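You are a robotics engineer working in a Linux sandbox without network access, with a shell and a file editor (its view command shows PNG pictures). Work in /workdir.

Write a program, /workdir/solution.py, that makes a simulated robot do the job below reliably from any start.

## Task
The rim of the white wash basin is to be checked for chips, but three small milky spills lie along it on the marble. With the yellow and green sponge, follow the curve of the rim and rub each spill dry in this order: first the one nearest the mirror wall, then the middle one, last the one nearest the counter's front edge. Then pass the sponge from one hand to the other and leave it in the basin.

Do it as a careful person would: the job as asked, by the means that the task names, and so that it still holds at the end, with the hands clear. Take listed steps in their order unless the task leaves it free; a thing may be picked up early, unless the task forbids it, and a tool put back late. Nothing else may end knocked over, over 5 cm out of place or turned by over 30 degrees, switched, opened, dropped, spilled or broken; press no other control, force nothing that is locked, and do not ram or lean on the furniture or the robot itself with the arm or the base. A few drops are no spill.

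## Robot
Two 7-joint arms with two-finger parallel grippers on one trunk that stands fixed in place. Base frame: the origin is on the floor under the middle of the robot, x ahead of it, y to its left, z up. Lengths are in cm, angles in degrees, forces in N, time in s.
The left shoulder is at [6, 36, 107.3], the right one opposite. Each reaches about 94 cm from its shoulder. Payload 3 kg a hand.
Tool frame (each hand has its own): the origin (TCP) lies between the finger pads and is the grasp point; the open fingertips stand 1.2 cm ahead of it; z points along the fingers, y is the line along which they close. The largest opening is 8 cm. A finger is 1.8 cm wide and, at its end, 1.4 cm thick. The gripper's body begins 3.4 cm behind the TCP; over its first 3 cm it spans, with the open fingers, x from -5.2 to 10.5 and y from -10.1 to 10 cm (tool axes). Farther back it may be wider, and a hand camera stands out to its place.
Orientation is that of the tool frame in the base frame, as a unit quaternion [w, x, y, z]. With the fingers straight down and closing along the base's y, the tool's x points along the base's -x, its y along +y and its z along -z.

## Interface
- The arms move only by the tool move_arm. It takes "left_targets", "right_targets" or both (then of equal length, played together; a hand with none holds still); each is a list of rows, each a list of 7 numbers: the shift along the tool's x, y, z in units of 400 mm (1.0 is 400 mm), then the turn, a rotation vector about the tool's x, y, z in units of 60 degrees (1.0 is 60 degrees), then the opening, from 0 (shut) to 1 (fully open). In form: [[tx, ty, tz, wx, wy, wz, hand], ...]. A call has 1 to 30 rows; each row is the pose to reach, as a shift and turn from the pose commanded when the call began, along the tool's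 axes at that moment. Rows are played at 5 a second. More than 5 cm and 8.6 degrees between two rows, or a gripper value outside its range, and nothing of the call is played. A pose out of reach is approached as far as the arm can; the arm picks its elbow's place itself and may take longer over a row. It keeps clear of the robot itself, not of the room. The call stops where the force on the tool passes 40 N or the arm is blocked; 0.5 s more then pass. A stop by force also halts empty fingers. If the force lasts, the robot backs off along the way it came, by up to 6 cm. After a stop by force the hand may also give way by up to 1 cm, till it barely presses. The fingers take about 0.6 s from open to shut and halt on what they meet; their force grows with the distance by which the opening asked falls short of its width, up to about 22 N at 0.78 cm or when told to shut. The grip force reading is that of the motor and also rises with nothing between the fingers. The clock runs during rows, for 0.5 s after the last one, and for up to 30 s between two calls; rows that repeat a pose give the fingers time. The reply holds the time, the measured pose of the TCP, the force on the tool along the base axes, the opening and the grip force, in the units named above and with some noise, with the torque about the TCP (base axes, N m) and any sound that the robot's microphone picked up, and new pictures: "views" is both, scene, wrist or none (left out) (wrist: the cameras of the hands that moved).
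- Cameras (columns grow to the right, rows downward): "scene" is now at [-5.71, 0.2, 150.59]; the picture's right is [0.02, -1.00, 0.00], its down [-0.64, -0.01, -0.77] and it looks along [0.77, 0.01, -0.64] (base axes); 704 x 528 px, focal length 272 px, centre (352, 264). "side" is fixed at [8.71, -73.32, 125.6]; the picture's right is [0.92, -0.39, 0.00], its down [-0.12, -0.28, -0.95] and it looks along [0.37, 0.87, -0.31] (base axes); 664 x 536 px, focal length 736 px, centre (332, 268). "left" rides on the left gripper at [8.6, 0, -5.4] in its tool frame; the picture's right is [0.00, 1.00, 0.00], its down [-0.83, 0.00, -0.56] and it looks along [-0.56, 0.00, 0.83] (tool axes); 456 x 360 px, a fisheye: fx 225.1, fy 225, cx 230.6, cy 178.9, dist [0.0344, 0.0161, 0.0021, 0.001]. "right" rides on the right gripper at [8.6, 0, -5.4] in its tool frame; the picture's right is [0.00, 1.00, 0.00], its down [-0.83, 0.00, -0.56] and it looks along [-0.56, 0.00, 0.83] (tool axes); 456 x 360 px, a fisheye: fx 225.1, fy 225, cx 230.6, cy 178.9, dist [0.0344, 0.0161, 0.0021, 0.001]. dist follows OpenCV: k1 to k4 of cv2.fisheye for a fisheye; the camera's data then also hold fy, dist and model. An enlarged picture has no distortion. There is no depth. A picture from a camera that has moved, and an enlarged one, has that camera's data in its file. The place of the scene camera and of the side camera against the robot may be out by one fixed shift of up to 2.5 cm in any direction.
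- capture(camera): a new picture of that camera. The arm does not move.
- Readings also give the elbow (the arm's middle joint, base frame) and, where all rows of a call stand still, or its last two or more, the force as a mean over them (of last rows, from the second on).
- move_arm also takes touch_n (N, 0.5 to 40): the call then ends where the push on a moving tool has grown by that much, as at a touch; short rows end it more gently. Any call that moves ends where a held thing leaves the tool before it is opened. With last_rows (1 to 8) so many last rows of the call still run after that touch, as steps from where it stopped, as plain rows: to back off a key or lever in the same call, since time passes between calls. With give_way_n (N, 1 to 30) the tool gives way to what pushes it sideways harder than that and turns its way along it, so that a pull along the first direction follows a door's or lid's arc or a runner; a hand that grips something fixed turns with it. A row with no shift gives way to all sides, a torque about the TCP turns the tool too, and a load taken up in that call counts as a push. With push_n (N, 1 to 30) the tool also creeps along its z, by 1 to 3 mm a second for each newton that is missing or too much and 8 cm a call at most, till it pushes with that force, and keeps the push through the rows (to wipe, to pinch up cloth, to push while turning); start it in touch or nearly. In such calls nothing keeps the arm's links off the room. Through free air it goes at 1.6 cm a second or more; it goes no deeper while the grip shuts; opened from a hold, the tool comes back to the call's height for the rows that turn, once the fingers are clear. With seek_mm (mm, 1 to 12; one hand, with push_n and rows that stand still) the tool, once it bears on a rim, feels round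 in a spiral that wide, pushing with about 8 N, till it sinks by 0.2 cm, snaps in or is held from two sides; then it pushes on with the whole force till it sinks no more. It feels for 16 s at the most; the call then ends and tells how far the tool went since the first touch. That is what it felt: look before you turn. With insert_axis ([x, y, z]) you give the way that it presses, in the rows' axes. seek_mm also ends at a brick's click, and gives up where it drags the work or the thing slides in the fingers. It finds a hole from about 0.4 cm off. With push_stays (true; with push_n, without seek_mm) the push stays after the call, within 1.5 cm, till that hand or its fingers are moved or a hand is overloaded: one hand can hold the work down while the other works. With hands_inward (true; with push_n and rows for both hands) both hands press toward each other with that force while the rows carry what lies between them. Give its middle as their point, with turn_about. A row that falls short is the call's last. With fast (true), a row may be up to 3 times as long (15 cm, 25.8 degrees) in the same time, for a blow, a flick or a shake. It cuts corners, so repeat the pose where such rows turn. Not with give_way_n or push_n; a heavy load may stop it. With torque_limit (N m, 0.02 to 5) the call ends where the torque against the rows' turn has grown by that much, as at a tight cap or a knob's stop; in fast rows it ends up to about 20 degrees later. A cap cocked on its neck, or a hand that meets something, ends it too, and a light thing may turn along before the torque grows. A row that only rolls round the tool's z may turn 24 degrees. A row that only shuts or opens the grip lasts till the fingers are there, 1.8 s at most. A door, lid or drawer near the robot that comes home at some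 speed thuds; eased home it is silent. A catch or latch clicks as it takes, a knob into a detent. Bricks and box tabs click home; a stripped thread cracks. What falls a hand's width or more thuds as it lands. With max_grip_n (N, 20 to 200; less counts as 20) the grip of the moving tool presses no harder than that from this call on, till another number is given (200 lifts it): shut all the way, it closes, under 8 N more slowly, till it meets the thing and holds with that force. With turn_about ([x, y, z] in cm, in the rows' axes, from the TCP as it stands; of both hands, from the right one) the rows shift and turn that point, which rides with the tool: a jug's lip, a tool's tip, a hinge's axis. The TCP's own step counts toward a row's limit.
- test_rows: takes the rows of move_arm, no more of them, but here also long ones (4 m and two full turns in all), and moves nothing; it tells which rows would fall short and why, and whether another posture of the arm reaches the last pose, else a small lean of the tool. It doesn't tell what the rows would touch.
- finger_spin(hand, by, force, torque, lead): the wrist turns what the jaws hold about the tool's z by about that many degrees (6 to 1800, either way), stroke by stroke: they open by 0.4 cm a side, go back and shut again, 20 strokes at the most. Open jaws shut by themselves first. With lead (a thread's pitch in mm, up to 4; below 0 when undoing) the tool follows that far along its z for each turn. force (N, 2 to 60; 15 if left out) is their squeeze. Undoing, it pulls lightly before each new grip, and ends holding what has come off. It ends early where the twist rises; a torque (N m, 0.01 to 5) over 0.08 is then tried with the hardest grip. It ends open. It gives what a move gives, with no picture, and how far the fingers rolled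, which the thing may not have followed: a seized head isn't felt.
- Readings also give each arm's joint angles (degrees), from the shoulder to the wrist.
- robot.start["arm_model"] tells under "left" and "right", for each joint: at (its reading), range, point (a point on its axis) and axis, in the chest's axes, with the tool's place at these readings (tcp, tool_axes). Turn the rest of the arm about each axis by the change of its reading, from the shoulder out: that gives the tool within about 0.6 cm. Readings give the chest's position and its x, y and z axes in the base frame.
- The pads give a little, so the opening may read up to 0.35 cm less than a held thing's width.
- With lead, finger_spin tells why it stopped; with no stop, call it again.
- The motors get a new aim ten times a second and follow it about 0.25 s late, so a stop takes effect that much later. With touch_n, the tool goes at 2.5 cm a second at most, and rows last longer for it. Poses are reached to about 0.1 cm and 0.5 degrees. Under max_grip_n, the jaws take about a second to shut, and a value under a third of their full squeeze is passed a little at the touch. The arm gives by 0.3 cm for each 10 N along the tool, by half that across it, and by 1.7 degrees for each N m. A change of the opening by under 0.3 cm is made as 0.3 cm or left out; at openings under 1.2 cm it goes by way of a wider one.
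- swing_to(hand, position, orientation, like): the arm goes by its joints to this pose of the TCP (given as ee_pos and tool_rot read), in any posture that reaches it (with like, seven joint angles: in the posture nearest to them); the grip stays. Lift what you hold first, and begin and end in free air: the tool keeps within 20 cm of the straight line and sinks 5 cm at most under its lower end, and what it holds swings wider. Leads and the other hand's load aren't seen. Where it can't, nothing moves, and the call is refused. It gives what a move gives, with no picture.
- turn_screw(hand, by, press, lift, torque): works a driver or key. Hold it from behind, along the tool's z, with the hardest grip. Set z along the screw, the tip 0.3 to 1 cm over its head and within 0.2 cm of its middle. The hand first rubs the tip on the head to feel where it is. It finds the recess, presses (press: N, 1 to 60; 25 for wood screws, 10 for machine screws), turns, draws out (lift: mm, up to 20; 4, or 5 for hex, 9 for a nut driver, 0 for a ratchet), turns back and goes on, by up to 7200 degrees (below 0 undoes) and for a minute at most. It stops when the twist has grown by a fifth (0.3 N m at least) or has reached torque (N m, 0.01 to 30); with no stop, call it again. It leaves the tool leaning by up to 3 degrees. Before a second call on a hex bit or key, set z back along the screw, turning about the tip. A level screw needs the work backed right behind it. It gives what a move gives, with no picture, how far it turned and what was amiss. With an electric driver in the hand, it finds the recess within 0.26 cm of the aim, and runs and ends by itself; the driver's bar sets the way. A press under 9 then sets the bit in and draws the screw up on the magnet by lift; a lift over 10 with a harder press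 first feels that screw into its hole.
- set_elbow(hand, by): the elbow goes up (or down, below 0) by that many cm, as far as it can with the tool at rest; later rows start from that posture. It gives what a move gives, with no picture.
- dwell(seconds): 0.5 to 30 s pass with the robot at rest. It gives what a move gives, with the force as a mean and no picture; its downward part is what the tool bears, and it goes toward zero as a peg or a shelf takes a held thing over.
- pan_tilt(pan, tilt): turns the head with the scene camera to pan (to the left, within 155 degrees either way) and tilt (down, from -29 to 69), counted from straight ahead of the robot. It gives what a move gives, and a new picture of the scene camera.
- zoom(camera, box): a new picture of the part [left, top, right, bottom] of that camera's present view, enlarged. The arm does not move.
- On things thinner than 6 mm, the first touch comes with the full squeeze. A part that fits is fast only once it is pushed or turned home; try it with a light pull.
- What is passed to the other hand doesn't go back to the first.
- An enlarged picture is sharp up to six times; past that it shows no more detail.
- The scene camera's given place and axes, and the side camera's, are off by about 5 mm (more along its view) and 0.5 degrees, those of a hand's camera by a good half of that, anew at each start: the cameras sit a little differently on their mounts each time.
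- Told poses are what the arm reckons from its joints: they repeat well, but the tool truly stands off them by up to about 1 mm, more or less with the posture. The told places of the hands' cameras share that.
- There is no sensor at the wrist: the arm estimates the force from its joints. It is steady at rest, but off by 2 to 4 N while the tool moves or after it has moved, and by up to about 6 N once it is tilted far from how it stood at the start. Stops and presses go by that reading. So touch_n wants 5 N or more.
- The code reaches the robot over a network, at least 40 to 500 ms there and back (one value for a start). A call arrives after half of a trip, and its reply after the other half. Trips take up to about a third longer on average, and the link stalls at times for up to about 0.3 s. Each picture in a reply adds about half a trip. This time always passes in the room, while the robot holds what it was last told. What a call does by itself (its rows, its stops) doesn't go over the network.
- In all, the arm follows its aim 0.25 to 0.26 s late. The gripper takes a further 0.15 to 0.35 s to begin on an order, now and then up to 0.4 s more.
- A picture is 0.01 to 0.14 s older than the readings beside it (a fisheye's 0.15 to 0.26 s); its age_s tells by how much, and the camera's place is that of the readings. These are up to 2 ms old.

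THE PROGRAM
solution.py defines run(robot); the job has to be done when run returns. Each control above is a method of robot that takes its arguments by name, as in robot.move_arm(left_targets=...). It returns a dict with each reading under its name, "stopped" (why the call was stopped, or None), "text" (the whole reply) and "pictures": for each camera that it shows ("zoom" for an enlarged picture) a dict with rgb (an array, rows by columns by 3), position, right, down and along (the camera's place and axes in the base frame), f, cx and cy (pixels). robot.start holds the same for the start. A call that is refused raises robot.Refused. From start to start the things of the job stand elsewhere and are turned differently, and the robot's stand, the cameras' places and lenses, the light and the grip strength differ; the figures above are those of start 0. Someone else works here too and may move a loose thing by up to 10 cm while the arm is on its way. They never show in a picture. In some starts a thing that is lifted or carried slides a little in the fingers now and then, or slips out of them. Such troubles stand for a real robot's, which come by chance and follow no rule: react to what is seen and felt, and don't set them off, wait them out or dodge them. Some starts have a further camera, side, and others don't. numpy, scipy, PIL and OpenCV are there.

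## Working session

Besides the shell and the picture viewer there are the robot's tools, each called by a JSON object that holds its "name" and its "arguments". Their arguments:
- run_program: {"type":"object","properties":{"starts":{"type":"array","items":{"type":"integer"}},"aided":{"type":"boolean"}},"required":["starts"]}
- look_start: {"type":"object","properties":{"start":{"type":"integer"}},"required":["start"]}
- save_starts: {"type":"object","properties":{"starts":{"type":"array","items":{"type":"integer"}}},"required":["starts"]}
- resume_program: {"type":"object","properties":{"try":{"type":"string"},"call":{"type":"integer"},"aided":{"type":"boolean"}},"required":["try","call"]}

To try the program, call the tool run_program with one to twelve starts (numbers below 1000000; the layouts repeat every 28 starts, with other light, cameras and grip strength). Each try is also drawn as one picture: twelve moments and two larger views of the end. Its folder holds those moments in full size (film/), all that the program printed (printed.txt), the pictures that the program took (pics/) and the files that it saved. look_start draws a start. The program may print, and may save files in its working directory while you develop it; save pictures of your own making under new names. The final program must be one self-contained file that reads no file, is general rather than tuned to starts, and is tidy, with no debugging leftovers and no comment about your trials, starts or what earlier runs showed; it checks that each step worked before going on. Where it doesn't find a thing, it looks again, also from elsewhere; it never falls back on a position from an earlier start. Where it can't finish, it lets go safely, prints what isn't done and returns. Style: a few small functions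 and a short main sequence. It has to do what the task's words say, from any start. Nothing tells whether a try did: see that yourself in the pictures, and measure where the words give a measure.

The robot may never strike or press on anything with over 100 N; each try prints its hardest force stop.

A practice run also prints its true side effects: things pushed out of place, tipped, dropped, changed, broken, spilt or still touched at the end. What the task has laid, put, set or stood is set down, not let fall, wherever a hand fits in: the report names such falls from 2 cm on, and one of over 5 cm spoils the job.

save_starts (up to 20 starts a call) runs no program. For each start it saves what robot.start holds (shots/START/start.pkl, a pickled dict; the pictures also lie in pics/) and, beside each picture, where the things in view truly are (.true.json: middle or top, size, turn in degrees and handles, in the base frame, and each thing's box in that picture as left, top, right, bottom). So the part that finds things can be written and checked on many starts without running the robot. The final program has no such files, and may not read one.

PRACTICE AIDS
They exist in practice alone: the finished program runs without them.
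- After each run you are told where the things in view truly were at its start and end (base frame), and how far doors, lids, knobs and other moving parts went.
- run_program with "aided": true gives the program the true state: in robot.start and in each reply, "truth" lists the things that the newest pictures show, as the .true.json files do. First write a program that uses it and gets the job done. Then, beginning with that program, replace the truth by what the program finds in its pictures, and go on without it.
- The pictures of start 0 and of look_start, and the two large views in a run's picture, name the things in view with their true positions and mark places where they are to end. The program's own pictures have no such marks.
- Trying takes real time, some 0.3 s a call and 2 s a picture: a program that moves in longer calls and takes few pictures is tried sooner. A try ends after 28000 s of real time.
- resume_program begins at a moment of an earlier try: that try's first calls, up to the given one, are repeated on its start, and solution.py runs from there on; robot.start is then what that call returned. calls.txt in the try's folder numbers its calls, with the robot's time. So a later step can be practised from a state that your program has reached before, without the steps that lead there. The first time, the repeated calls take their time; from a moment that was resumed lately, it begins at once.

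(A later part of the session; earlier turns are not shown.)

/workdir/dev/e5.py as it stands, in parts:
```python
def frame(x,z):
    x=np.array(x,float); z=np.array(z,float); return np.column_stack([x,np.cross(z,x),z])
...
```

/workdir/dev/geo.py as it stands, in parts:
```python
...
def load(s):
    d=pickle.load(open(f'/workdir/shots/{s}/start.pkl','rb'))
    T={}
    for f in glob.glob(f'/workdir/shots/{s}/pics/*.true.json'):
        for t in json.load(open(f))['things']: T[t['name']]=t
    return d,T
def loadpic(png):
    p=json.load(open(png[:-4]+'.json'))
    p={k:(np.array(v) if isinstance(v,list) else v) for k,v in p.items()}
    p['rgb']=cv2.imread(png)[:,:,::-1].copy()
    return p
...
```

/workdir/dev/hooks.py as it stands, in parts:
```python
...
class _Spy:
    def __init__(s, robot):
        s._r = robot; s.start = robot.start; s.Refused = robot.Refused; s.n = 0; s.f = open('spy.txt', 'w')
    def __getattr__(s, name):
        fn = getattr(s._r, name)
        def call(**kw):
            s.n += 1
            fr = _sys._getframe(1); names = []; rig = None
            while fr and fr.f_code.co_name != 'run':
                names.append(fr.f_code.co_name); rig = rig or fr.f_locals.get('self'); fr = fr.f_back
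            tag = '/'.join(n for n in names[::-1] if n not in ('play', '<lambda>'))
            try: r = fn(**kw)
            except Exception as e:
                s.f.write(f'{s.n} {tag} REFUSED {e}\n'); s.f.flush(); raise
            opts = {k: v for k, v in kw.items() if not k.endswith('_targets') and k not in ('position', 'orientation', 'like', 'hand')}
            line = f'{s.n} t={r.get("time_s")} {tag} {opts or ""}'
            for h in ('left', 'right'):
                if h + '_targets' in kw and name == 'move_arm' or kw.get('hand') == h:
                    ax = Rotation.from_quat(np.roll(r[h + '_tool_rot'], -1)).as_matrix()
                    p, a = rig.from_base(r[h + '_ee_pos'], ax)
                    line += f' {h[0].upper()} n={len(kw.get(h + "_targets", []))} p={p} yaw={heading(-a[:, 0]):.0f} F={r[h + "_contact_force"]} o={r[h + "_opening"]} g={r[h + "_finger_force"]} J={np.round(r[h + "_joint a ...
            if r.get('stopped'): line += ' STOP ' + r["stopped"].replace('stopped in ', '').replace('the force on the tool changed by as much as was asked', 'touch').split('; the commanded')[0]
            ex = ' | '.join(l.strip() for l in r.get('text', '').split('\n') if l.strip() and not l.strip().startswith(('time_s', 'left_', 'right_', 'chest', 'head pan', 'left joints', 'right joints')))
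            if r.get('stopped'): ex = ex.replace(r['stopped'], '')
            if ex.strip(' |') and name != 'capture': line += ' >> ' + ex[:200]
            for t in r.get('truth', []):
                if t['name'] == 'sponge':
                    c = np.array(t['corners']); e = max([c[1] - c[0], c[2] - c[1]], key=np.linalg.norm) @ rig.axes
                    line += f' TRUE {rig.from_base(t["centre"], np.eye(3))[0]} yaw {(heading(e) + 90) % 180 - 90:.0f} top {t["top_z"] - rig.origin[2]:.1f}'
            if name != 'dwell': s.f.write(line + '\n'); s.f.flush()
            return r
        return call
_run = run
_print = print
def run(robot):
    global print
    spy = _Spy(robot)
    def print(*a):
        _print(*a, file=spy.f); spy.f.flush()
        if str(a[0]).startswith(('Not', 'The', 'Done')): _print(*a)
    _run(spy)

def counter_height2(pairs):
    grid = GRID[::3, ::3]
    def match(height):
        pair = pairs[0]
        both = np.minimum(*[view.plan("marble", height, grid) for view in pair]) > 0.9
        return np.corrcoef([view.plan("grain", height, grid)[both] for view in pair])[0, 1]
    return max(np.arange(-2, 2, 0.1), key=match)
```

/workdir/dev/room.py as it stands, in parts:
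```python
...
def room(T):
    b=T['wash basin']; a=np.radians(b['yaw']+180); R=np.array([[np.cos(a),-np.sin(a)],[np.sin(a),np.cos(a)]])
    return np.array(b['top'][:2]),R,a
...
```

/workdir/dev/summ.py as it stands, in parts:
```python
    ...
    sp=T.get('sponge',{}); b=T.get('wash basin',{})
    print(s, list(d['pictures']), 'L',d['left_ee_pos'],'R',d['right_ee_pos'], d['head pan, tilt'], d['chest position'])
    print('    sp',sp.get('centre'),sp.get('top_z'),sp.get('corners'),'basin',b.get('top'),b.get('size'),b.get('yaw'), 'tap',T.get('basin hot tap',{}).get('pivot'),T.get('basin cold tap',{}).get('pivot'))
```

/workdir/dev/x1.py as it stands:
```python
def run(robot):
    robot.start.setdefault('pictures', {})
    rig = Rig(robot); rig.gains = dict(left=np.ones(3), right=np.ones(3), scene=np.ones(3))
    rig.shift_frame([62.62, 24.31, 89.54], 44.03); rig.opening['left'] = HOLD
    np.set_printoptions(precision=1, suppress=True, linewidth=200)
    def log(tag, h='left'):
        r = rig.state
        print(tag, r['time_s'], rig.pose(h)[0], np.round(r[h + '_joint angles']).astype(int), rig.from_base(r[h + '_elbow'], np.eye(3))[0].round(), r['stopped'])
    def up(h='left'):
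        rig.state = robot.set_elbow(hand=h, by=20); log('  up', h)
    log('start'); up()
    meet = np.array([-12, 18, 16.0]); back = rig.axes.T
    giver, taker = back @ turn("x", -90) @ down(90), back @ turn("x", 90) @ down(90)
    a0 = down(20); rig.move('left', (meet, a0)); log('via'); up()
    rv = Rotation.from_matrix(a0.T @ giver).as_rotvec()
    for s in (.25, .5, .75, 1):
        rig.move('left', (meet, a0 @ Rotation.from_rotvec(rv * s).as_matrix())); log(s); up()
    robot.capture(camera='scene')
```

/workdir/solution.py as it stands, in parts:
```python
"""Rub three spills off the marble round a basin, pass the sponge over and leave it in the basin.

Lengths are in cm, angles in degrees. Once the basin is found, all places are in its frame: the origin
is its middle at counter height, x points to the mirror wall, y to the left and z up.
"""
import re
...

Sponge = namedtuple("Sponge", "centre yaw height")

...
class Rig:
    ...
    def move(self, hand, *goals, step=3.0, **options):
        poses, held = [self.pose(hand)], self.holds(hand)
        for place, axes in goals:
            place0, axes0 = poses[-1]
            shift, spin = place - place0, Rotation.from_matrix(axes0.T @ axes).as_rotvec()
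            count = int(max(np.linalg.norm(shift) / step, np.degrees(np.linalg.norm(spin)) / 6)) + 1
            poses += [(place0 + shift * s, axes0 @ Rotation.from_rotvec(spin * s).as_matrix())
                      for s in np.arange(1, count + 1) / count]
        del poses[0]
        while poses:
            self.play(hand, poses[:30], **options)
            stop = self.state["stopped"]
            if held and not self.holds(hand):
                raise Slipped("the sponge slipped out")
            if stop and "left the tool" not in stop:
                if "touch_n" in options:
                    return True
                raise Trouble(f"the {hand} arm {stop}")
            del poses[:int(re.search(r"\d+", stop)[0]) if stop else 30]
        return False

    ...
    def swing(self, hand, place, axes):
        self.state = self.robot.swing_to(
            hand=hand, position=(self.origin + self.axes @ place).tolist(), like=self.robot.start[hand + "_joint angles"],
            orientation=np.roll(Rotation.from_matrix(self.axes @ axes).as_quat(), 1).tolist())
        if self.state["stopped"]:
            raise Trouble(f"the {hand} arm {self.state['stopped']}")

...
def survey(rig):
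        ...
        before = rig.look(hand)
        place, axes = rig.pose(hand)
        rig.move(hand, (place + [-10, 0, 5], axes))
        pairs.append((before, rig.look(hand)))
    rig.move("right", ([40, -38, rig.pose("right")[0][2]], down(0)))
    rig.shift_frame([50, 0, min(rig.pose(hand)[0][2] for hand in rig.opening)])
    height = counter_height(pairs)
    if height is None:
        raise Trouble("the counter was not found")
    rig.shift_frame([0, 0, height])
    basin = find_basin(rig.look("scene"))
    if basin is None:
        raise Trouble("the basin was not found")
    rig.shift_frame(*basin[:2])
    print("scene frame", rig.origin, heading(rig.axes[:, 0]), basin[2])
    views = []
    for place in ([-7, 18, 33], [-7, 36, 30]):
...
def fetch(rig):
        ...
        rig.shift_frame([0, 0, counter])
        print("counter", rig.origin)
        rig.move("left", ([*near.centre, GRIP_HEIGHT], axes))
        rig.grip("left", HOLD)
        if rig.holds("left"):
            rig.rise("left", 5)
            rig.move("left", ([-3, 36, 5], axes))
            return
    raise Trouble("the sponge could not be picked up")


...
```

View /workdir/dev/m1.png

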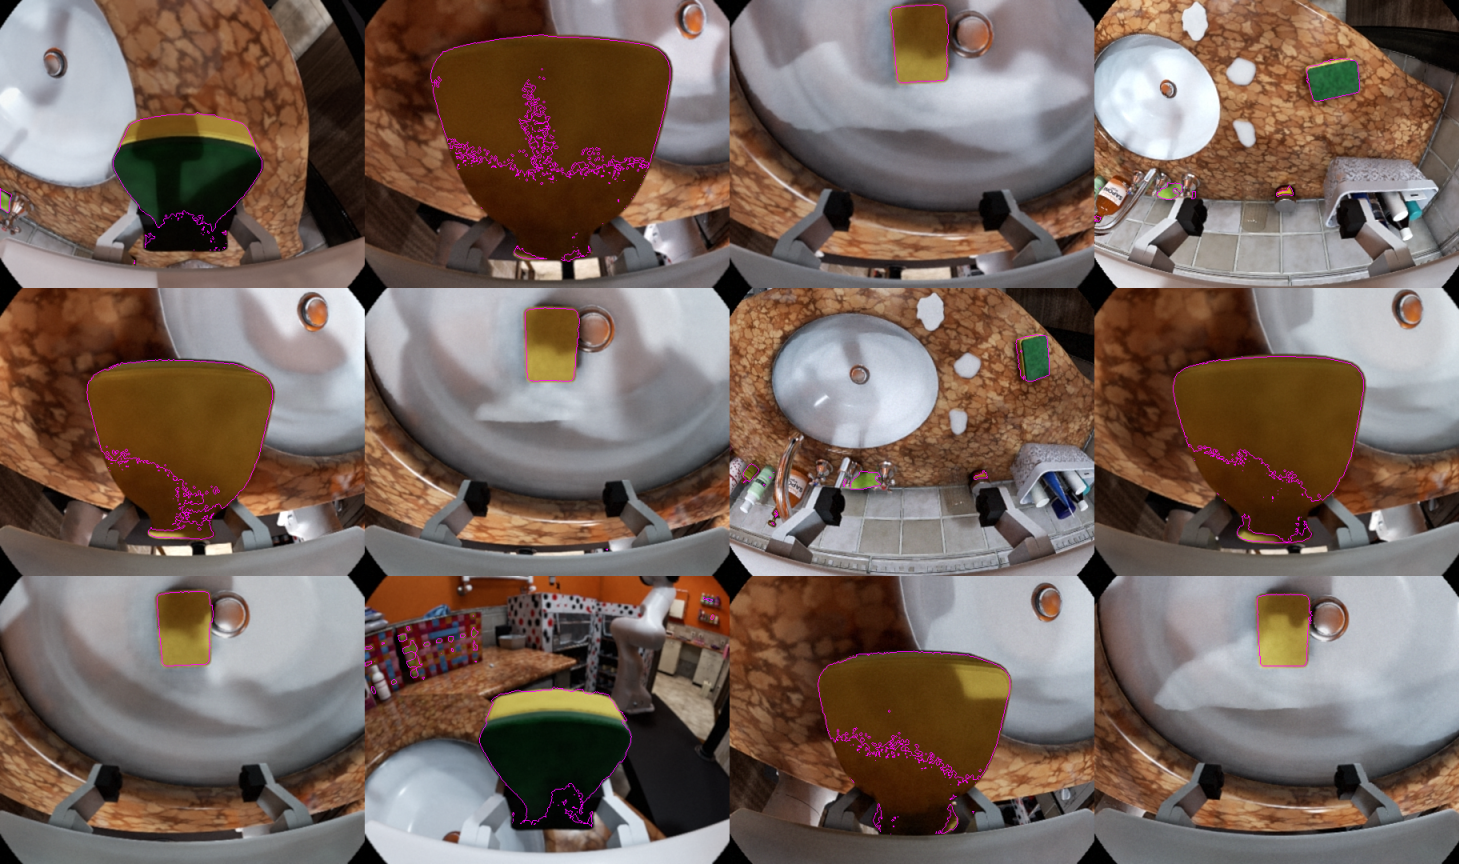

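```bash
cd /workdir && cp dev/core.py dev/core_v1.py && cp dev/hooks.py dev/hooks_v1.py && cat > dev/core.py <<'E'
"""Rub three spills off the marble round a basin, pass the sponge over and leave it in the basin.

Lengths are in cm, angles in degrees. Once the basin is found, all places are in its frame: the origin
is its middle at counter height, x points to the mirror wall, y to the left and z up.
"""
import re
from collections import namedtuple
from contextlib import suppress

import cv2
import numpy as np
from scipy import ndimage
from scipy.spatial.transform import Rotation

LENGTH, WIDTH, THICKNESS = 9.6, 6.6, 3.2
OPEN, HOLD, FINGERTIP, GRIP_HEIGHT, CLEAR_HEIGHT = 8.0, 3.2, 1.2, 2.4, 26
BASIN_DEPTH = 15.7
EASY_YAW = {"left": 0, "right": 105}
LOOKOUTS = [[-7, 18, 33], [-7, 36, 30], [-14, 10, 30], [-12, 28, 27], [-2, 28, 30]]
MARBLE = np.array([1.0, 0.62, 0.4])
CELL = 0.2
GRID = np.stack(np.meshgrid(*[np.arange(-80, 80, CELL)] * 2, indexing="ij"), -1).astype(np.float32)

Sponge = namedtuple("Sponge", "centre yaw")


class Trouble(Exception):
    """A step can't be done."""


class LostGrip(Trouble):
    """The sponge has to be picked up again."""


def turn(axis, angle):
    return Rotation.from_euler(axis, angle, degrees=True).as_matrix()


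def down(yaw):
    """Tool axes with the fingers straight down."""
    return turn("z", yaw) @ np.diag([-1.0, 1.0, -1.0])


def heading(vector):
    return np.degrees(np.arctan2(vector[1], vector[0]))


def nearest_yaw(yaw, wanted):
    """Of the two directions along a line, the one nearer to the wanted one."""
    return (yaw - wanted + 90) % 180 - 90 + wanted


def first(what, findings):
    """Go on looking till something is found."""
    for found in findings:
        if found is not None:
            return found
    raise Trouble(f"{what} could not be found")


class Rig:
    """The robot's moves and cameras in the working frame."""

    def __init__(self, robot):
        self.robot, self.state = robot, robot.start
        self.origin, self.axes = np.zeros(3), np.eye(3)
        self.opening = {"left": OPEN, "right": OPEN}
        self.gains = {name: white_balance(p["rgb"]) for name, p in robot.start["pictures"].items()}

    def shift_frame(self, place, yaw=0):
        self.origin, self.axes = self.origin + self.axes @ place, self.axes @ turn("z", yaw)

    def from_base(self, place, axes):
        return (np.array(place) - self.origin) @ self.axes, self.axes.T @ axes

    def pose(self, hand):
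        axes = Rotation.from_quat(np.roll(self.state[hand + "_tool_rot"], -1)).as_matrix()
        return self.from_base(self.state[hand + "_ee_pos"], axes)

    def holds(self, hand):
        return self.opening[hand] == HOLD and self.state[hand + "_finger_force"] > 2

    def play(self, hand, poses, **options):
        place, axes = self.pose(hand)
        rows = [[*((p - place) @ axes / 40), *Rotation.from_matrix(axes.T @ a).as_rotvec(degrees=True) / 60,
                 self.opening[hand] / OPEN] for p, a in poses]
        self.state = self.robot.move_arm(**{hand + "_targets": np.array(rows).tolist()}, **options)

    def move(self, hand, *goals, step=3.0, **options):
        """Go straight through the goals (place, axes). The grip force tells whether the sponge is still held."""
        poses, held = [self.pose(hand)], self.holds(hand)
        for place, axes in goals:
            place0, axes0 = poses[-1]
            shift, spin = place - place0, Rotation.from_matrix(axes0.T @ axes).as_rotvec()
            count = int(max(np.linalg.norm(shift) / step, np.degrees(np.linalg.norm(spin)) / 6)) + 1
            poses += [(place0 + shift * s, axes0 @ Rotation.from_rotvec(spin * s).as_matrix())
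                      for s in np.arange(1, count + 1) / count]
        del poses[0]
        while poses:
            self.play(hand, poses[:30], **options)
            stop = self.state["stopped"]
            if held and not self.holds(hand):
                raise LostGrip("the sponge slipped out")
            if stop and "left the tool" not in stop:
                if "touch_n" in options:
                    return
                raise Trouble(f"the {hand} arm {stop}")
            del poses[:int(re.search(r"\d+", stop)[0]) if stop else 30]

    def rise(self, hand, height):
        place, axes = self.pose(hand)
        if place[2] < height:
            self.move(hand, ([*place[:2], height], axes))

    def feel_down(self, hand, lowest, step=0.5):
        """Sink till something is touched; returns the height reached."""
        place, axes = self.pose(hand)
        self.move(hand, ([*place[:2], lowest], axes), step=step, touch_n=6)
        return self.pose(hand)[0][2]

    def grip(self, hand, opening):
        self.opening[hand] = opening
        for _ in range(4):
            self.play(hand, [self.pose(hand)] * 3)
            if not self.state["stopped"]:
                break

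    def swing(self, hand, place, axes):
        """Go to a pose by the joints, in a posture like that of the start."""
        self.state = self.robot.swing_to(
            hand=hand, position=(self.origin + self.axes @ place).tolist(),
            orientation=np.roll(Rotation.from_matrix(self.axes @ axes).as_quat(), 1).tolist(),
            like=self.robot.start[hand + "_joint angles"])
        if self.state["stopped"]:
            raise Trouble(f"the {hand} arm {self.state['stopped']}")

    def raise_elbow(self, hand):
        self.state = self.robot.set_elbow(hand=hand, by=20)

    def look(self, camera):
        self.state = self.robot.dwell(seconds=0.5)
        return View(self, self.robot.capture(camera=camera)["pictures"][camera], camera)

    def look_about(self):
        """The scene camera's views with the head turned one way after another."""
        for pan in (0, 25, -25):
            yield View(self, self.robot.pan_tilt(pan=pan, tilt=45)["pictures"]["scene"], "scene")

    def tour(self, hand, places):
        """The hand camera's views from one place after another."""
        for place in places:
            self.move(hand, (place, down(EASY_YAW[hand])))
            yield self.look(hand)


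class View:
    """A picture sorted by colour, which can be read at any places in the room."""

    def __init__(self, rig, picture, camera):
        self.rig, self.picture = rig, picture
        r, g, b = np.moveaxis(cv2.GaussianBlur(picture["rgb"] * rig.gains[camera], (0, 0), 0.7) + 1, -1, 0)
        no_fingers = np.arange(len(r))[:, None] < len(r) * (1 if camera == "scene" else 0.65)
        self.marble = no_fingers & (np.abs(g / r - MARBLE[1]) < 0.2) & (np.abs(b / r - MARBLE[2]) < 0.25) & (r > 25)
        self.white = no_fingers & (b > 0.76 * r) & (g < 1.25 * r) & (b > 45)
        self.sponge = (g > 0.5 * r) & (b / g < np.minimum(0.75 * g / r - 0.1, 0.87)) & (g > 8)
        self.grain = np.log(r) - cv2.GaussianBlur(np.log(r), (0, 0), 4)

    def read(self, layer, points):
        p = self.picture
        place, axes = self.rig.from_base(p["position"], np.column_stack([p["right"], p["down"], p["along"]]))
        x, y, z = np.moveaxis((points - place) @ axes, -1, 0)
        scale = 1 / np.maximum(z, 1e-3)
        if p.get("model") == "fisheye":
            radius = np.hypot(x, y) + 1e-9
            angle = np.arctan2(radius, z)
            scale = angle * np.polyval([*p["dist"][::-1], 1], angle ** 2) / radius
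        pixels = np.float32([p["cx"] + p["f"] * x * scale, p["cy"] + p.get("fy", p["f"]) * y * scale])
        return cv2.remap(np.float32(getattr(self, layer)), *pixels, cv2.INTER_LINEAR)

    def plan(self, layer, height, grid=GRID):
        return self.read(layer, np.dstack([grid, np.full(grid.shape[:2], height)]))

    def mask(self, layer, height):
        return self.plan(layer, height) > 0.5


def white_balance(rgb):
    """Gains that bring the marble to its own colour."""
    ratios = (rgb / (rgb[..., :1] + 1.0)).reshape(-1, 3)
    marble = (np.abs(ratios - MARBLE) < 0.22).all(1)
    return MARBLE / np.median(ratios[marble], 0) if marble.any() else np.ones(3)


def blobs(mask, smallest):
    """The patches of a plan mask from that area up, largest first."""
    labels, _ = ndimage.label(mask)
    areas = np.bincount(labels.ravel())[1:] * CELL ** 2
    return [labels == k + 1 for k in np.argsort(-areas) if areas[k] >= smallest]


def rim_distance(points, rim):
    """How far points lie outside the ellipse with these semi-axes."""
    size = np.linalg.norm(points / rim, axis=-1) + 1e-6
    return (1 - 1 / size) * np.linalg.norm(points, axis=-1)


def find_counter(pairs):
    """The height at which the marble's pattern agrees in each pair of views."""
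    grid = GRID[::3, ::3]

    def match(height):
        score = 0
        for pair in pairs:
            both = np.minimum(*[view.plan("marble", height, grid) for view in pair]) > 0.9
            if both.sum() > 500:
                score += np.corrcoef([view.plan("grain", height, grid)[both] for view in pair])[0, 1]
        return score / len(pairs)

    rough = max(np.arange(-50, -12, 0.75), key=match)
    height = max(rough + np.arange(-0.6, 0.7, 0.15), key=match)
    return height if match(height) > 0.3 else None


def find_basin(view):
    """Middle, yaw and semi-axes of the white ellipse just under the marble."""
    white, marble = ndimage.binary_fill_holes(view.mask("white", -1.7)), view.mask("marble", -1.7)
    for core in blobs(ndimage.distance_transform_edt(white) > 7 / CELL, 50):
        body = ndimage.distance_transform_edt(~core) < 7.2 / CELL
        good = edge = GRID[body & ~ndimage.binary_erosion(body) & ndimage.binary_dilation(marble, iterations=6)]
        if len(edge) * CELL < 60:
            continue
        for _ in range(6):
            centre, size, yaw = cv2.fitEllipse(good)
            rim = np.array(size) / 2
            miss = np.abs(rim_distance((edge - centre) @ turn("z", yaw)[:2, :2], rim))
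            good = edge[miss <= max(0.4, np.percentile(miss, 75))]
        if (miss < 0.6).sum() * CELL > 0.6 * np.pi * rim.sum() and 10 < rim[0] < 0.9 * rim[1] < 30:
            base = view.rig.from_base(np.zeros(3), np.eye(3))[0]
            return np.array([*centre, 0]), nearest_yaw(yaw, heading(centre - base[:2])), rim
    return None


def find_spills(views, rim):
    """Middles of the three spills, from the wall to the front. Glare shifts between views; a spill stays."""
    gap = rim_distance(GRID, rim)
    milky = np.all([view.mask("white", 0) for view in views], 0) & (gap > 1) & (gap < 14) & (GRID[..., 0] < rim[0])
    spills = [GRID[blob].mean(0) for blob in blobs(ndimage.binary_opening(milky, iterations=2), 4)[:3]]
    return sorted(spills, key=lambda spill: -spill[0]) if len(spills) == 3 else None


def find_sponge(view):
    """The sponge, lying on the counter either way up."""
    footprint = view.mask("sponge", 0) & view.mask("sponge", THICKNESS)
    for blob in blobs(ndimage.binary_closing(footprint, iterations=2), 40):
        centre, size, yaw = cv2.minAreaRect(GRID[blob])
        if np.abs(np.sort(size) - [WIDTH, LENGTH]).max() < 1.2:
            return Sponge(np.array(centre), yaw + 90 * (size[0] < size[1]))
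    return None


def held_by_middle(rig, hand):
    """Whether the sponge's end sticks out of the fingers by half its length."""
    view, (place, axes) = rig.look(hand), rig.pose(hand)
    along = np.arange(0, 9, CELL)
    underside = np.array([[[x, y, GRIP_HEIGHT] for y in np.arange(-2, 2.1, 0.5)] for x in along])
    covered = view.read("sponge", place + underside @ axes.T).mean(1) > 0.7
    return abs(along[covered].max(initial=0) - LENGTH / 2) < 1.3


def lies_in_basin(view):
    return bool(blobs(view.mask("sponge", THICKNESS - BASIN_DEPTH) & (np.linalg.norm(GRID, axis=-1) < 15), 25))


def step_back(rig, shift):
    """Shift each hand; returns its views before and after."""
    pairs = []
    for hand in ("right", "left"):
        before, (place, axes) = rig.look(hand), rig.pose(hand)
        rig.move(hand, (place + shift, axes))
        pairs.append((before, rig.look(hand)))
    return pairs


def survey(rig):
    """Set the working frame on the basin; returns the rim's semi-axes and the spills."""
    rig.shift_frame([50, 0, min(rig.pose(hand)[0][2] for hand in rig.opening) + 5])
    height = first("the counter", (find_counter(step_back(rig, shift)) for shift in ([-10, 0, 5], [8, 0, 3])))
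    rig.shift_frame([0, 0, height])
    rig.move("right", ([-10, -38, rig.pose("right")[0][2]], down(0)))
    place, yaw, _ = first("the basin", map(find_basin, rig.look_about()))
    rig.shift_frame(place, yaw)
    place, yaw, rim = first("the basin", map(find_basin, rig.tour("left", LOOKOUTS[::2])))
    rig.shift_frame(place, yaw)
    over_basin = rig.look("left")
    return rim, first("three spills", (find_spills([over_basin, view], rim) for view in rig.tour("left", LOOKOUTS[1:])))


def lack_of_room(sponge):
    """How far the hand on the sponge would reach into the row of things by the wall; the basket stands out most."""
    hand = np.array([[x, y] for x in np.linspace(-5.2, 10.5, 9) for y in np.linspace(-10.1, 10.1, 11)])
    x, y = (sponge.centre + hand @ down(sponge.yaw)[:2, :2].T).T
    return (x - np.where(y > 41, 13, 22)).max()


def draw_forward(rig, hand, sponge):
    """Slide the sponge away from the wall under the fingertips, till the hand fits over it."""
    axes = turn("y", -20) @ down(0)
    x, y = sponge.centre + [1.8, 0]
    rig.grip(hand, 2.0)
    rig.move(hand, ([x - 8, y, CLEAR_HEIGHT], axes), ([x - 8, y, 9], axes), ([x, y, 6.5], axes))
    height = rig.feel_down(hand, 2.5, step=0.2)
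    rig.move(hand, ([x - lack_of_room(sponge) - 4, y, height], axes), step=0.8)
    rig.rise(hand, 10)


def close_on_sponge(rig, hand):
    place, axes = rig.pose(hand)
    rig.move(hand, ([*place[:2], GRIP_HEIGHT], axes))
    rig.grip(hand, HOLD)


def grasp(rig, hand, sponge):
    """Look again from near, feel the counter with the fingertips and take the sponge across its middle."""
    rig.move(hand, ([*sponge.centre, CLEAR_HEIGHT], down(sponge.yaw)), ([*sponge.centre, 11], down(sponge.yaw)))
    near = find_sponge(rig.look(hand))
    if near is None or np.linalg.norm(near.centre - sponge.centre) > 1.5:
        return False
    rig.move(hand, ([*near.centre, 5.5], down(nearest_yaw(near.yaw, sponge.yaw))))
    counter = rig.feel_down(hand, -1, step=0.2) - FINGERTIP
    if abs(counter) > 1.7:
        return False
    rig.shift_frame([0, 0, counter])
    close_on_sponge(rig, hand)
    return rig.holds(hand) and held_by_middle(rig, hand)


def fetch(rig, hand):
    """Pick the sponge up from wherever it lies on the counter."""
    for _ in range(6):
        rig.grip(hand, OPEN)
        rig.rise(hand, CLEAR_HEIGHT)
        centre, yaw = first("the sponge", map(find_sponge, rig.tour(hand, LOOKOUTS[1:])))
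        sponge = Sponge(centre, nearest_yaw(yaw, EASY_YAW[hand] - 15))
        if lack_of_room(sponge) > 0:
            draw_forward(rig, hand, sponge)
        elif grasp(rig, hand, sponge):
            rig.rise(hand, 5)
            rig.move(hand, ([*np.minimum(centre, [-3, 36]), 5], down(sponge.yaw)))
            return
    raise Trouble("the sponge could not be picked up")


def set_aside(rig, hand):
    """Lay a held sponge on the counter beside the basin and let go."""
    with suppress(LostGrip):
        if rig.holds(hand):
            rig.rise(hand, 6)
            rig.move(hand, ([-10, 28, 13], down(EASY_YAW[hand])), ([-10, 28, 7], down(EASY_YAW[hand])))
            rig.feel_down(hand, 1.4)
    rig.grip(hand, OPEN)


def round_rim(spot, rim):
    """Semi-axes of the ellipse that runs beside the rim through the spot, and the spot's angle on it."""
    track = rim + rim_distance(spot, rim)
    track = track * np.linalg.norm(spot / track)
    return track, np.arctan2(*(spot / track)[::-1])


def on_track(track, angle, height):
    """The hand's pose at that angle, with the sponge turned along the track as far as is easy."""
    yaw = heading(track * [np.sin(angle), -np.cos(angle)])
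    return np.array([*track * [np.cos(angle), np.sin(angle)], height]), down(np.clip(yaw, -20, 40))


def touch_down(rig, spot, rim):
    """Put the sponge on the marble and grip it anew if it has slid in the fingers; returns the hand's height."""
    rig.move("left", *[on_track(*round_rim(spot, rim), height) for height in (6, 4.5)])
    if abs(rig.feel_down("left", 1.4) - GRIP_HEIGHT) > 0.7:
        rig.grip("left", OPEN)
        close_on_sponge(rig, "left")
        if not rig.holds("left"):
            raise LostGrip("the sponge is not between the fingers")
    return rig.pose("left")[0][2]


def rub(rig, start, spill, rim):
    """Slide along the rim from the start to the spill, and rub to and fro over its whole width."""
    height = touch_down(rig, start, rim)
    (track0, angle0), (track, angle) = round_rim(start, rim), round_rim(spill, rim)
    if angle != angle0:
        rig.move("left", *[on_track(track0 + (track - track0) * s, angle0 + (angle - angle0) * s, height)
                           for s in np.linspace(0.2, 1, 5)], step=1.5, push_n=4)
    middle, axes = on_track(track, angle, rig.pose("left")[0][2])
    strokes = [on_track(track + outward, angle + along / track.mean(), middle[2])[0]
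               for outward in (0, 1.2, -1.2, 0) for along in (-2.5, 2.5)]
    rig.move("left", *[(place, axes) for place in [*strokes, middle]], step=1.3, push_n=6)


def looks_dry(rig, spill, rim):
    """Whether nothing milky stays at the spill's place. What shifts with the viewpoint is glare."""
    place, axes = on_track(*round_rim(spill, rim), 11)
    wet = (np.linalg.norm(GRID - spill, axis=-1) < 5) & (rim_distance(GRID, rim) > 1)
    rig.rise("left", 6)
    for aside in (0, 4, -4):
        rig.move("left", (place + axes @ [-6, aside, 0], axes))
        wet &= rig.look("left").mask("white", 0)
        if wet.sum() * CELL ** 2 < 0.1:
            return True
    return False


def wipe(rig, previous, spill, rim):
    for start in (previous, spill, spill):
        rub(rig, start, spill, rim)
        if looks_dry(rig, spill, rim):
            return
    raise Trouble("the spill stays wet")


def pass_over(rig):
    """The left hand holds the sponge upright over the counter, the right takes its upper end, the left lets go."""
    ahead = -(rig.origin[1] - 12 * rig.axes[1, 0]) / rig.axes[1, 1]
    meet = np.array([-12, np.clip(ahead + 4, 18, 27), 15.0])
    giver, taker = (rig.axes.T @ turn("x", roll) @ down(90) for roll in (-90, 90))
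    end = meet + taker @ [-2.8, 0, -1.6]
    way = [rig.pose("right"), (end + taker @ [0, 0, -20] + [-8, 0, 8], rig.axes.T @ down(80)),
           (end + taker @ [0, 0, -14] + [-6, 0, 3], taker), (end + taker @ [0, 0, -7], taker)]
    rig.move("left", (meet + [0, 0, -2], down(20)))
    rig.raise_elbow("left")
    rig.move("left", (meet, giver))
    rig.move("right", *way[1:])
    if rig.holds("left") and held_by_middle(rig, "left"):
        rig.move("right", (end, taker), step=1)
        rig.grip("right", HOLD)
    if rig.holds("right"):
        rig.grip("left", OPEN)
    if not rig.holds("right"):
        rig.grip("right", OPEN)
        rig.move("right", *way[::-1])
        set_aside(rig, "left")
        raise LostGrip("the right hand did not get the sponge")
    rig.move("left", (meet + giver @ [0, 0, -6], giver), step=1.5)
    rig.move("left", (meet + giver @ [12, 0, -10], giver))
    rig.swing("left", [-4, 52, 32], down(0))


def put_in_basin(rig):
    """Go in under the spout, lay the sponge on the basin's floor beside the plug and come out the same way."""
    axes = down(177)
    way = [(place, axes) for place in ([-8, 7, 4], [-3.5, 6.3, -2.5], [-3.5, 6.3, -8])]
    rig.move("right", ([-12, 24, 12], down(90)), ([-12, 22, 6], axes))
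    with suppress(LostGrip):
        rig.move("right", *way)
        for _ in range(2):
            rig.feel_down("right", -BASIN_DEPTH - 2)
    rig.grip("right", WIDTH + 0.8)
    rig.rise("right", 6 - BASIN_DEPTH)
    rig.move("right", *[pose for pose in way[:0:-1] if pose[0][2] > rig.pose("right")[0][2]], way[0])
    seen = lies_in_basin(rig.look("right"))
    rig.move("right", ([-13, 10, 12], axes), ([-18, 10, CLEAR_HEIGHT], axes))
    if not (seen or any(map(lies_in_basin, rig.look_about()))):
        raise LostGrip("the sponge is not in the basin")


def with_sponge(rig, hand, step, *details):
    """Do a step with the sponge in that hand, and over again if the grip is lost."""
    for _ in range(5):
        with suppress(LostGrip):
            if not rig.holds(hand):
                fetch(rig, hand)
            return step(rig, *details)
    raise Trouble("the sponge does not stay in the hand")


def let_go(rig):
    for hand in rig.opening:
        with suppress(Trouble, rig.robot.Refused):
            if rig.holds(hand):
                set_aside(rig, hand)
                rig.rise(hand, CLEAR_HEIGHT)


def run(robot):
    rig = Rig(robot)
    undone = ["the back spill", "the middle spill", "the front spill", "the pass", "the sponge in the basin"]
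    try:
        rim, spills = survey(rig)
        for previous, spill in zip([spills[0], *spills], spills):
            with_sponge(rig, "left", wipe, previous, spill, rim)
            undone.pop(0)
        with_sponge(rig, "left", pass_over)
        undone.pop(0)
        with_sponge(rig, "right", put_in_basin)
    except (Trouble, robot.Refused) as trouble:
        let_go(rig)
        print(f"Not done: {', '.join(undone)} ({trouble})")
E
cat > dev/t3.py <<'E'
import sys,glob,re,json; sys.path.insert(0,'/workdir/dev')
import geo, core, core_v1; from core import *
core_v1.print=lambda *a:None
np.set_printoptions(precision=2,suppress=True,linewidth=200)
class Fake: pass
E=[]
for d in sorted(glob.glob('runs/01[345]*')):
    s=int(d.split('start')[1])%28; _,T=geo.load(s)
    r=Fake(); r.start={'pictures':{'left':geo.loadpic(d+'/pics/000_left.png')}}
    out=d[5:]
    fs=sorted(glob.glob(d+'/pics/*_left.png'))
    c=np.array(T['sponge']['corners'])[:,:2]; e=max([c[1]-c[0],c[2]-c[1]],key=np.linalg.norm)
    for f in fs[5:7]:
        for M in (core_v1,core):
            rig=M.Rig(r); rig.shift_frame([50,0,89.5]); sp=M.find_sponge(M.View(rig,geo.loadpic(f),'left'))
            if sp is None: out+=' | -'; continue
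            err=[*(sp.centre+[50,0]-T['sponge']['centre'][:2]),(sp.yaw-heading(e)+90)%180-90]
            out+=f' | {err[0]:.1f} {err[1]:.1f} {err[2]:.1f}'
    print(out)
E
python3 dev/t3.py
```

```text
013_start10 | -0.2 0.0 -0.3 | -0.2 -0.0 -1.3 | -7.6 0.3 -0.9 | -7.5 0.3 0.5
013_start11 | -0.5 -0.5 0.4 | -0.5 -0.7 -0.8 | -0.6 -0.1 0.4 | -0.6 0.0 1.0
013_start12 | -0.2 0.3 0.2 | -0.1 0.2 -0.3 | -0.1 0.4 -0.4 | -0.0 0.3 -1.8
013_start13 | 0.2 0.0 -0.0 | 0.2 0.1 -1.0 | 0.1 -0.0 0.6 | 0.1 -0.1 0.6
013_start14 | -0.3 -0.5 -0.6 | -0.3 -0.5 0.2 | -0.1 -0.5 -0.6 | -0.1 -0.4 0.2
013_start15 | 0.3 0.1 1.4 | 0.2 -0.0 -2.0 | -8.7 0.3 1.4 | -8.7 0.3 1.4
013_start4 | 0.1 0.3 0.3 | 0.1 0.3 1.9 | -10.0 0.5 -0.8 | -10.1 0.5 0.3
013_start5 | 0.4 -0.6 -0.0 | 0.5 -0.6 -1.0 | 0.2 -0.5 0.0 | 0.3 -0.5 0.0
013_start6 | -0.5 -0.8 0.1 | -0.5 -1.0 -0.9 | -10.2 -0.7 1.0 | -10.2 -0.7 -0.2
013_start9 | -0.2 -0.4 -0.5 | -0.2 -0.4 -0.5 | - | -0.2 -0.4 -0.5
014_start1013 | 0.3 0.4 -0.0 | 0.5 0.3 -0.8 | 0.0 0.4 0.0 | 0.1 0.4 0.0
014_start1024 | -0.4 -0.2 1.1 | -0.4 -0.2 -1.6 | -0.1 0.3 -0.2 | -0.1 0.3 0.0
014_start1025 | 0.1 -0.1 0.0 | 0.0 -0.2 -0.0 | 0.0 0.1 0.6 | 0.0 0.1 -0.0
014_start1026 | -0.2 -0.0 0.6 | -0.3 -0.1 -0.6 | -0.3 0.0 0.6 | -0.3 0.0 0.6
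014_start1027 | 0.2 -0.2 0.5 | 0.3 -0.3 -1.8 | 0.1 -0.2 0.5 | 0.1 -0.1 0.2
014_start1028 | -0.1 -0.1 0.6 | -0.1 -0.2 -1.4 | -0.1 -0.0 -0.1 | -0.1 -0.1 -0.1
014_start1030 | -0.4 -0.3 -3.2 | -0.3 -0.1 -2.2 | -0.5 -0.2 -0.8 | -0.5 -0.2 -0.0
014_start1034 | -0.2 -0.0 -0.4 | -0.1 -0.0 0.5 | -7.6 0.4 -0.7 | -7.5 0.4 -0.3
014_start1035 | -0.1 -0.3 -0.5 | -0.0 -0.3 -0.5 | -9.8 -0.0 0.7 | -9.9 0.0 1.5
015_start2016 | -0.2 0.1 -0.1 | -0.2 0.0 -0.9 | -0.1 0.3 0.5 | -0.1 0.3 0.2
015_start2017 | -0.1 0.3 -0.5 | -0.0 0.2 -0.3 | 0.0 0.1 -0.6 | 0.1 0.1 -0.0
015_start2018 | -0.1 -0.1 -1.3 | 0.0 -0.1 -1.3 | -0.3 0.0 -1.3 | -0.2 0.0 -1.3
015_start2019 | 0.1 -0.5 0.2 | -0.0 -0.5 -0.4 | -0.4 -0.4 -0.4 | -0.4 -0.4 -0.7
015_start2023 | 0.1 0.0 3.8 | 0.1 -0.1 0.8 | 0.1 0.2 0.1 | -0.0 0.1 -0.1
015_start2024 | -0.4 -0.4 -0.8 | -0.4 -0.3 -3.5 | -9.0 -0.1 0.5 | -9.0 -0.1 -0.8
015_start2037 | -0.0 -0.2 -1.1 | -0.2 -0.3 -1.1 | -0.2 0.2 0.1 | -0.1 0.2 -0.1
015_start2039 | 0.0 0.0 0.3 | 0.1 0.0 -0.2 | -0.2 -0.0 0.3 | -0.2 -0.0 0.3
015_start2040 | -0.1 -0.1 -1.1 | 0.0 -0.1 -0.8 | 0.3 -0.2 -0.6 | 0.4 -0.2 -0.3
015_start2041 | 0.0 -0.3 -0.7 | -0.2 -0.4 -1.2 | -0.2 0.1 -0.7 | -0.2 0.1 -0.1
```

```bash
cd /workdir && python3 - <<'E'
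s=open('dev/hooks_v1.py').read()
s=s[:s.index('_run = run')]
s=s.replace("""            try: r = fn(**kw)
""","""            try: r = s.inject(name, fn, kw, tag, rig)
""").replace("""    def __getattr__(s, name):
""","""    def inject(s, name, fn, kw, tag, rig):
        if name == 'move_arm':
            h = 'left' if 'left_targets' in kw else 'right'
            for job in s.jobs:
                if re.search(job[0], tag + ' ' + h[0].upper()):
                    job[1] -= 1
                    if job[1] == 0:
                        rows = kw[h + '_targets']; k = max(1, int(round(len(rows) * job[2])))
                        kind = job[3] if len(job) > 3 else 'drop'
                        s.f.write(f'INJECT {job}\\n')
                        if isinstance(kind, list):
                            return fn(**{**kw, h + '_targets': [list(np.array(r) + [*np.array(kind) / 40, 0, 0, 0, 0]) for r in rows]})
                        r = fn(**{**kw, h + '_targets': rows[:k]})
                        g = h if kind == 'drop' else 'left'
                        for _ in range(2): r = fn(**{g + '_targets': [[0] * 6 + [1.0]] * 2})
                        for _ in range(2): r = fn(**{g + '_targets': [[0] * 6 + [HOLD / OPEN]] * 2})
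                        r['stopped'] = f'stopped in row {k}: the held thing left the tool'
                        return r
        return fn(**kw)
    def __getattr__(s, name):
""").replace("s.n = 0;","s.n = 0; s.jobs = [list(j) for j in _JOBS.get(_KEYS.get(tuple(robot.start['left_ee_pos'])), [])];")
s=s.replace("('play', '<lambda>')","('play', '<lambda>', '<genexpr>', '<listcomp>', 'with_sponge', 'first', 'wrapped')")
import pickle
keys={tuple(pickle.load(open(f'shots/{k}/start.pkl','rb'))['left_ee_pos']):k for k in range(28)}
s+=f'_KEYS = {keys}\n'+'''
_run = run
_print = print
def run(robot):
    global print
    spy = _Spy(robot)
    def log(*a):
        _print(*a, file=spy.f); spy.f.flush()
    def print(*a):
        log(*a); _print(*a)
    def wrap(name):
        fn = globals()[name]
        def wrapped(*a):
            r = fn(*a); log('#', name, np.round(r, 2) if isinstance(r, (float, list)) else r); return r
        globals()[name] = wrapped
    for name in ('find_counter', 'find_basin', 'find_spills', 'find_sponge', 'held_by_middle', 'lies_in_basin', 'looks_dry'): wrap(name)
    _run(spy)
'''
open('dev/hooks.py','w').write(s)
E
cat > dev/jobs.py <<'E'

_JOBS = {
 0: [('^fetch/move L', 1, 0.5), ('looks_dry/move L', 1, 1.0), ('^pass_over/move L', 2, 0.35), ('^put_in_basin/move R', 1, 0.1)],
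 1: [('^pass_over/move L', 2, 0.6), ('^put_in_basin/move R', 1, 0.3)],
 2: [('^pass_over/move L', 2, 1.0), ('^put_in_basin/move R', 1, 0.5)],
 3: [('^pass_over/move R', 1, 0.8, 'left'), ('^put_in_basin/move R', 1, 0.8)],
 7: [('looks_dry/move L', 3, 1.0), ('^pass_over/move L', 2, 0.8), ('^put_in_basin/move R', 3, 0.5)],
 9: [('grasp/move L', 2, 1.0, [2.5, 0, 0]), ('close_on_sponge/move L', 2, 1.0, [0, 0, -1.0]), ('^pass_over/move R', 3, 1.0, [-2.0, 0, 0])],
 5: [('^pass_over/move L', 2, 1.0), ('^put_in_basin/move R', 1, 0.2)],
 11: [],
}
E
cat dev/core.py dev/jobs.py dev/hooks.py > solution.py && python3 -c "import solution" && python3 - <<'E'
import pickle
for k in (0,28,1,29,5,33): print(pickle.load(open(f'/workdir/shots/{k}/start.pkl','rb'))['left_ee_pos'])
E
```

```text
[55.56, 25.55, 118.4]
[47.35, 23.72, 115.19]
[57.13, 32.25, 114.51]
[46.81, 24.64, 112.47]
[36.05, 41.69, 111.95]
[32.47, 45.42, 120.76]
```

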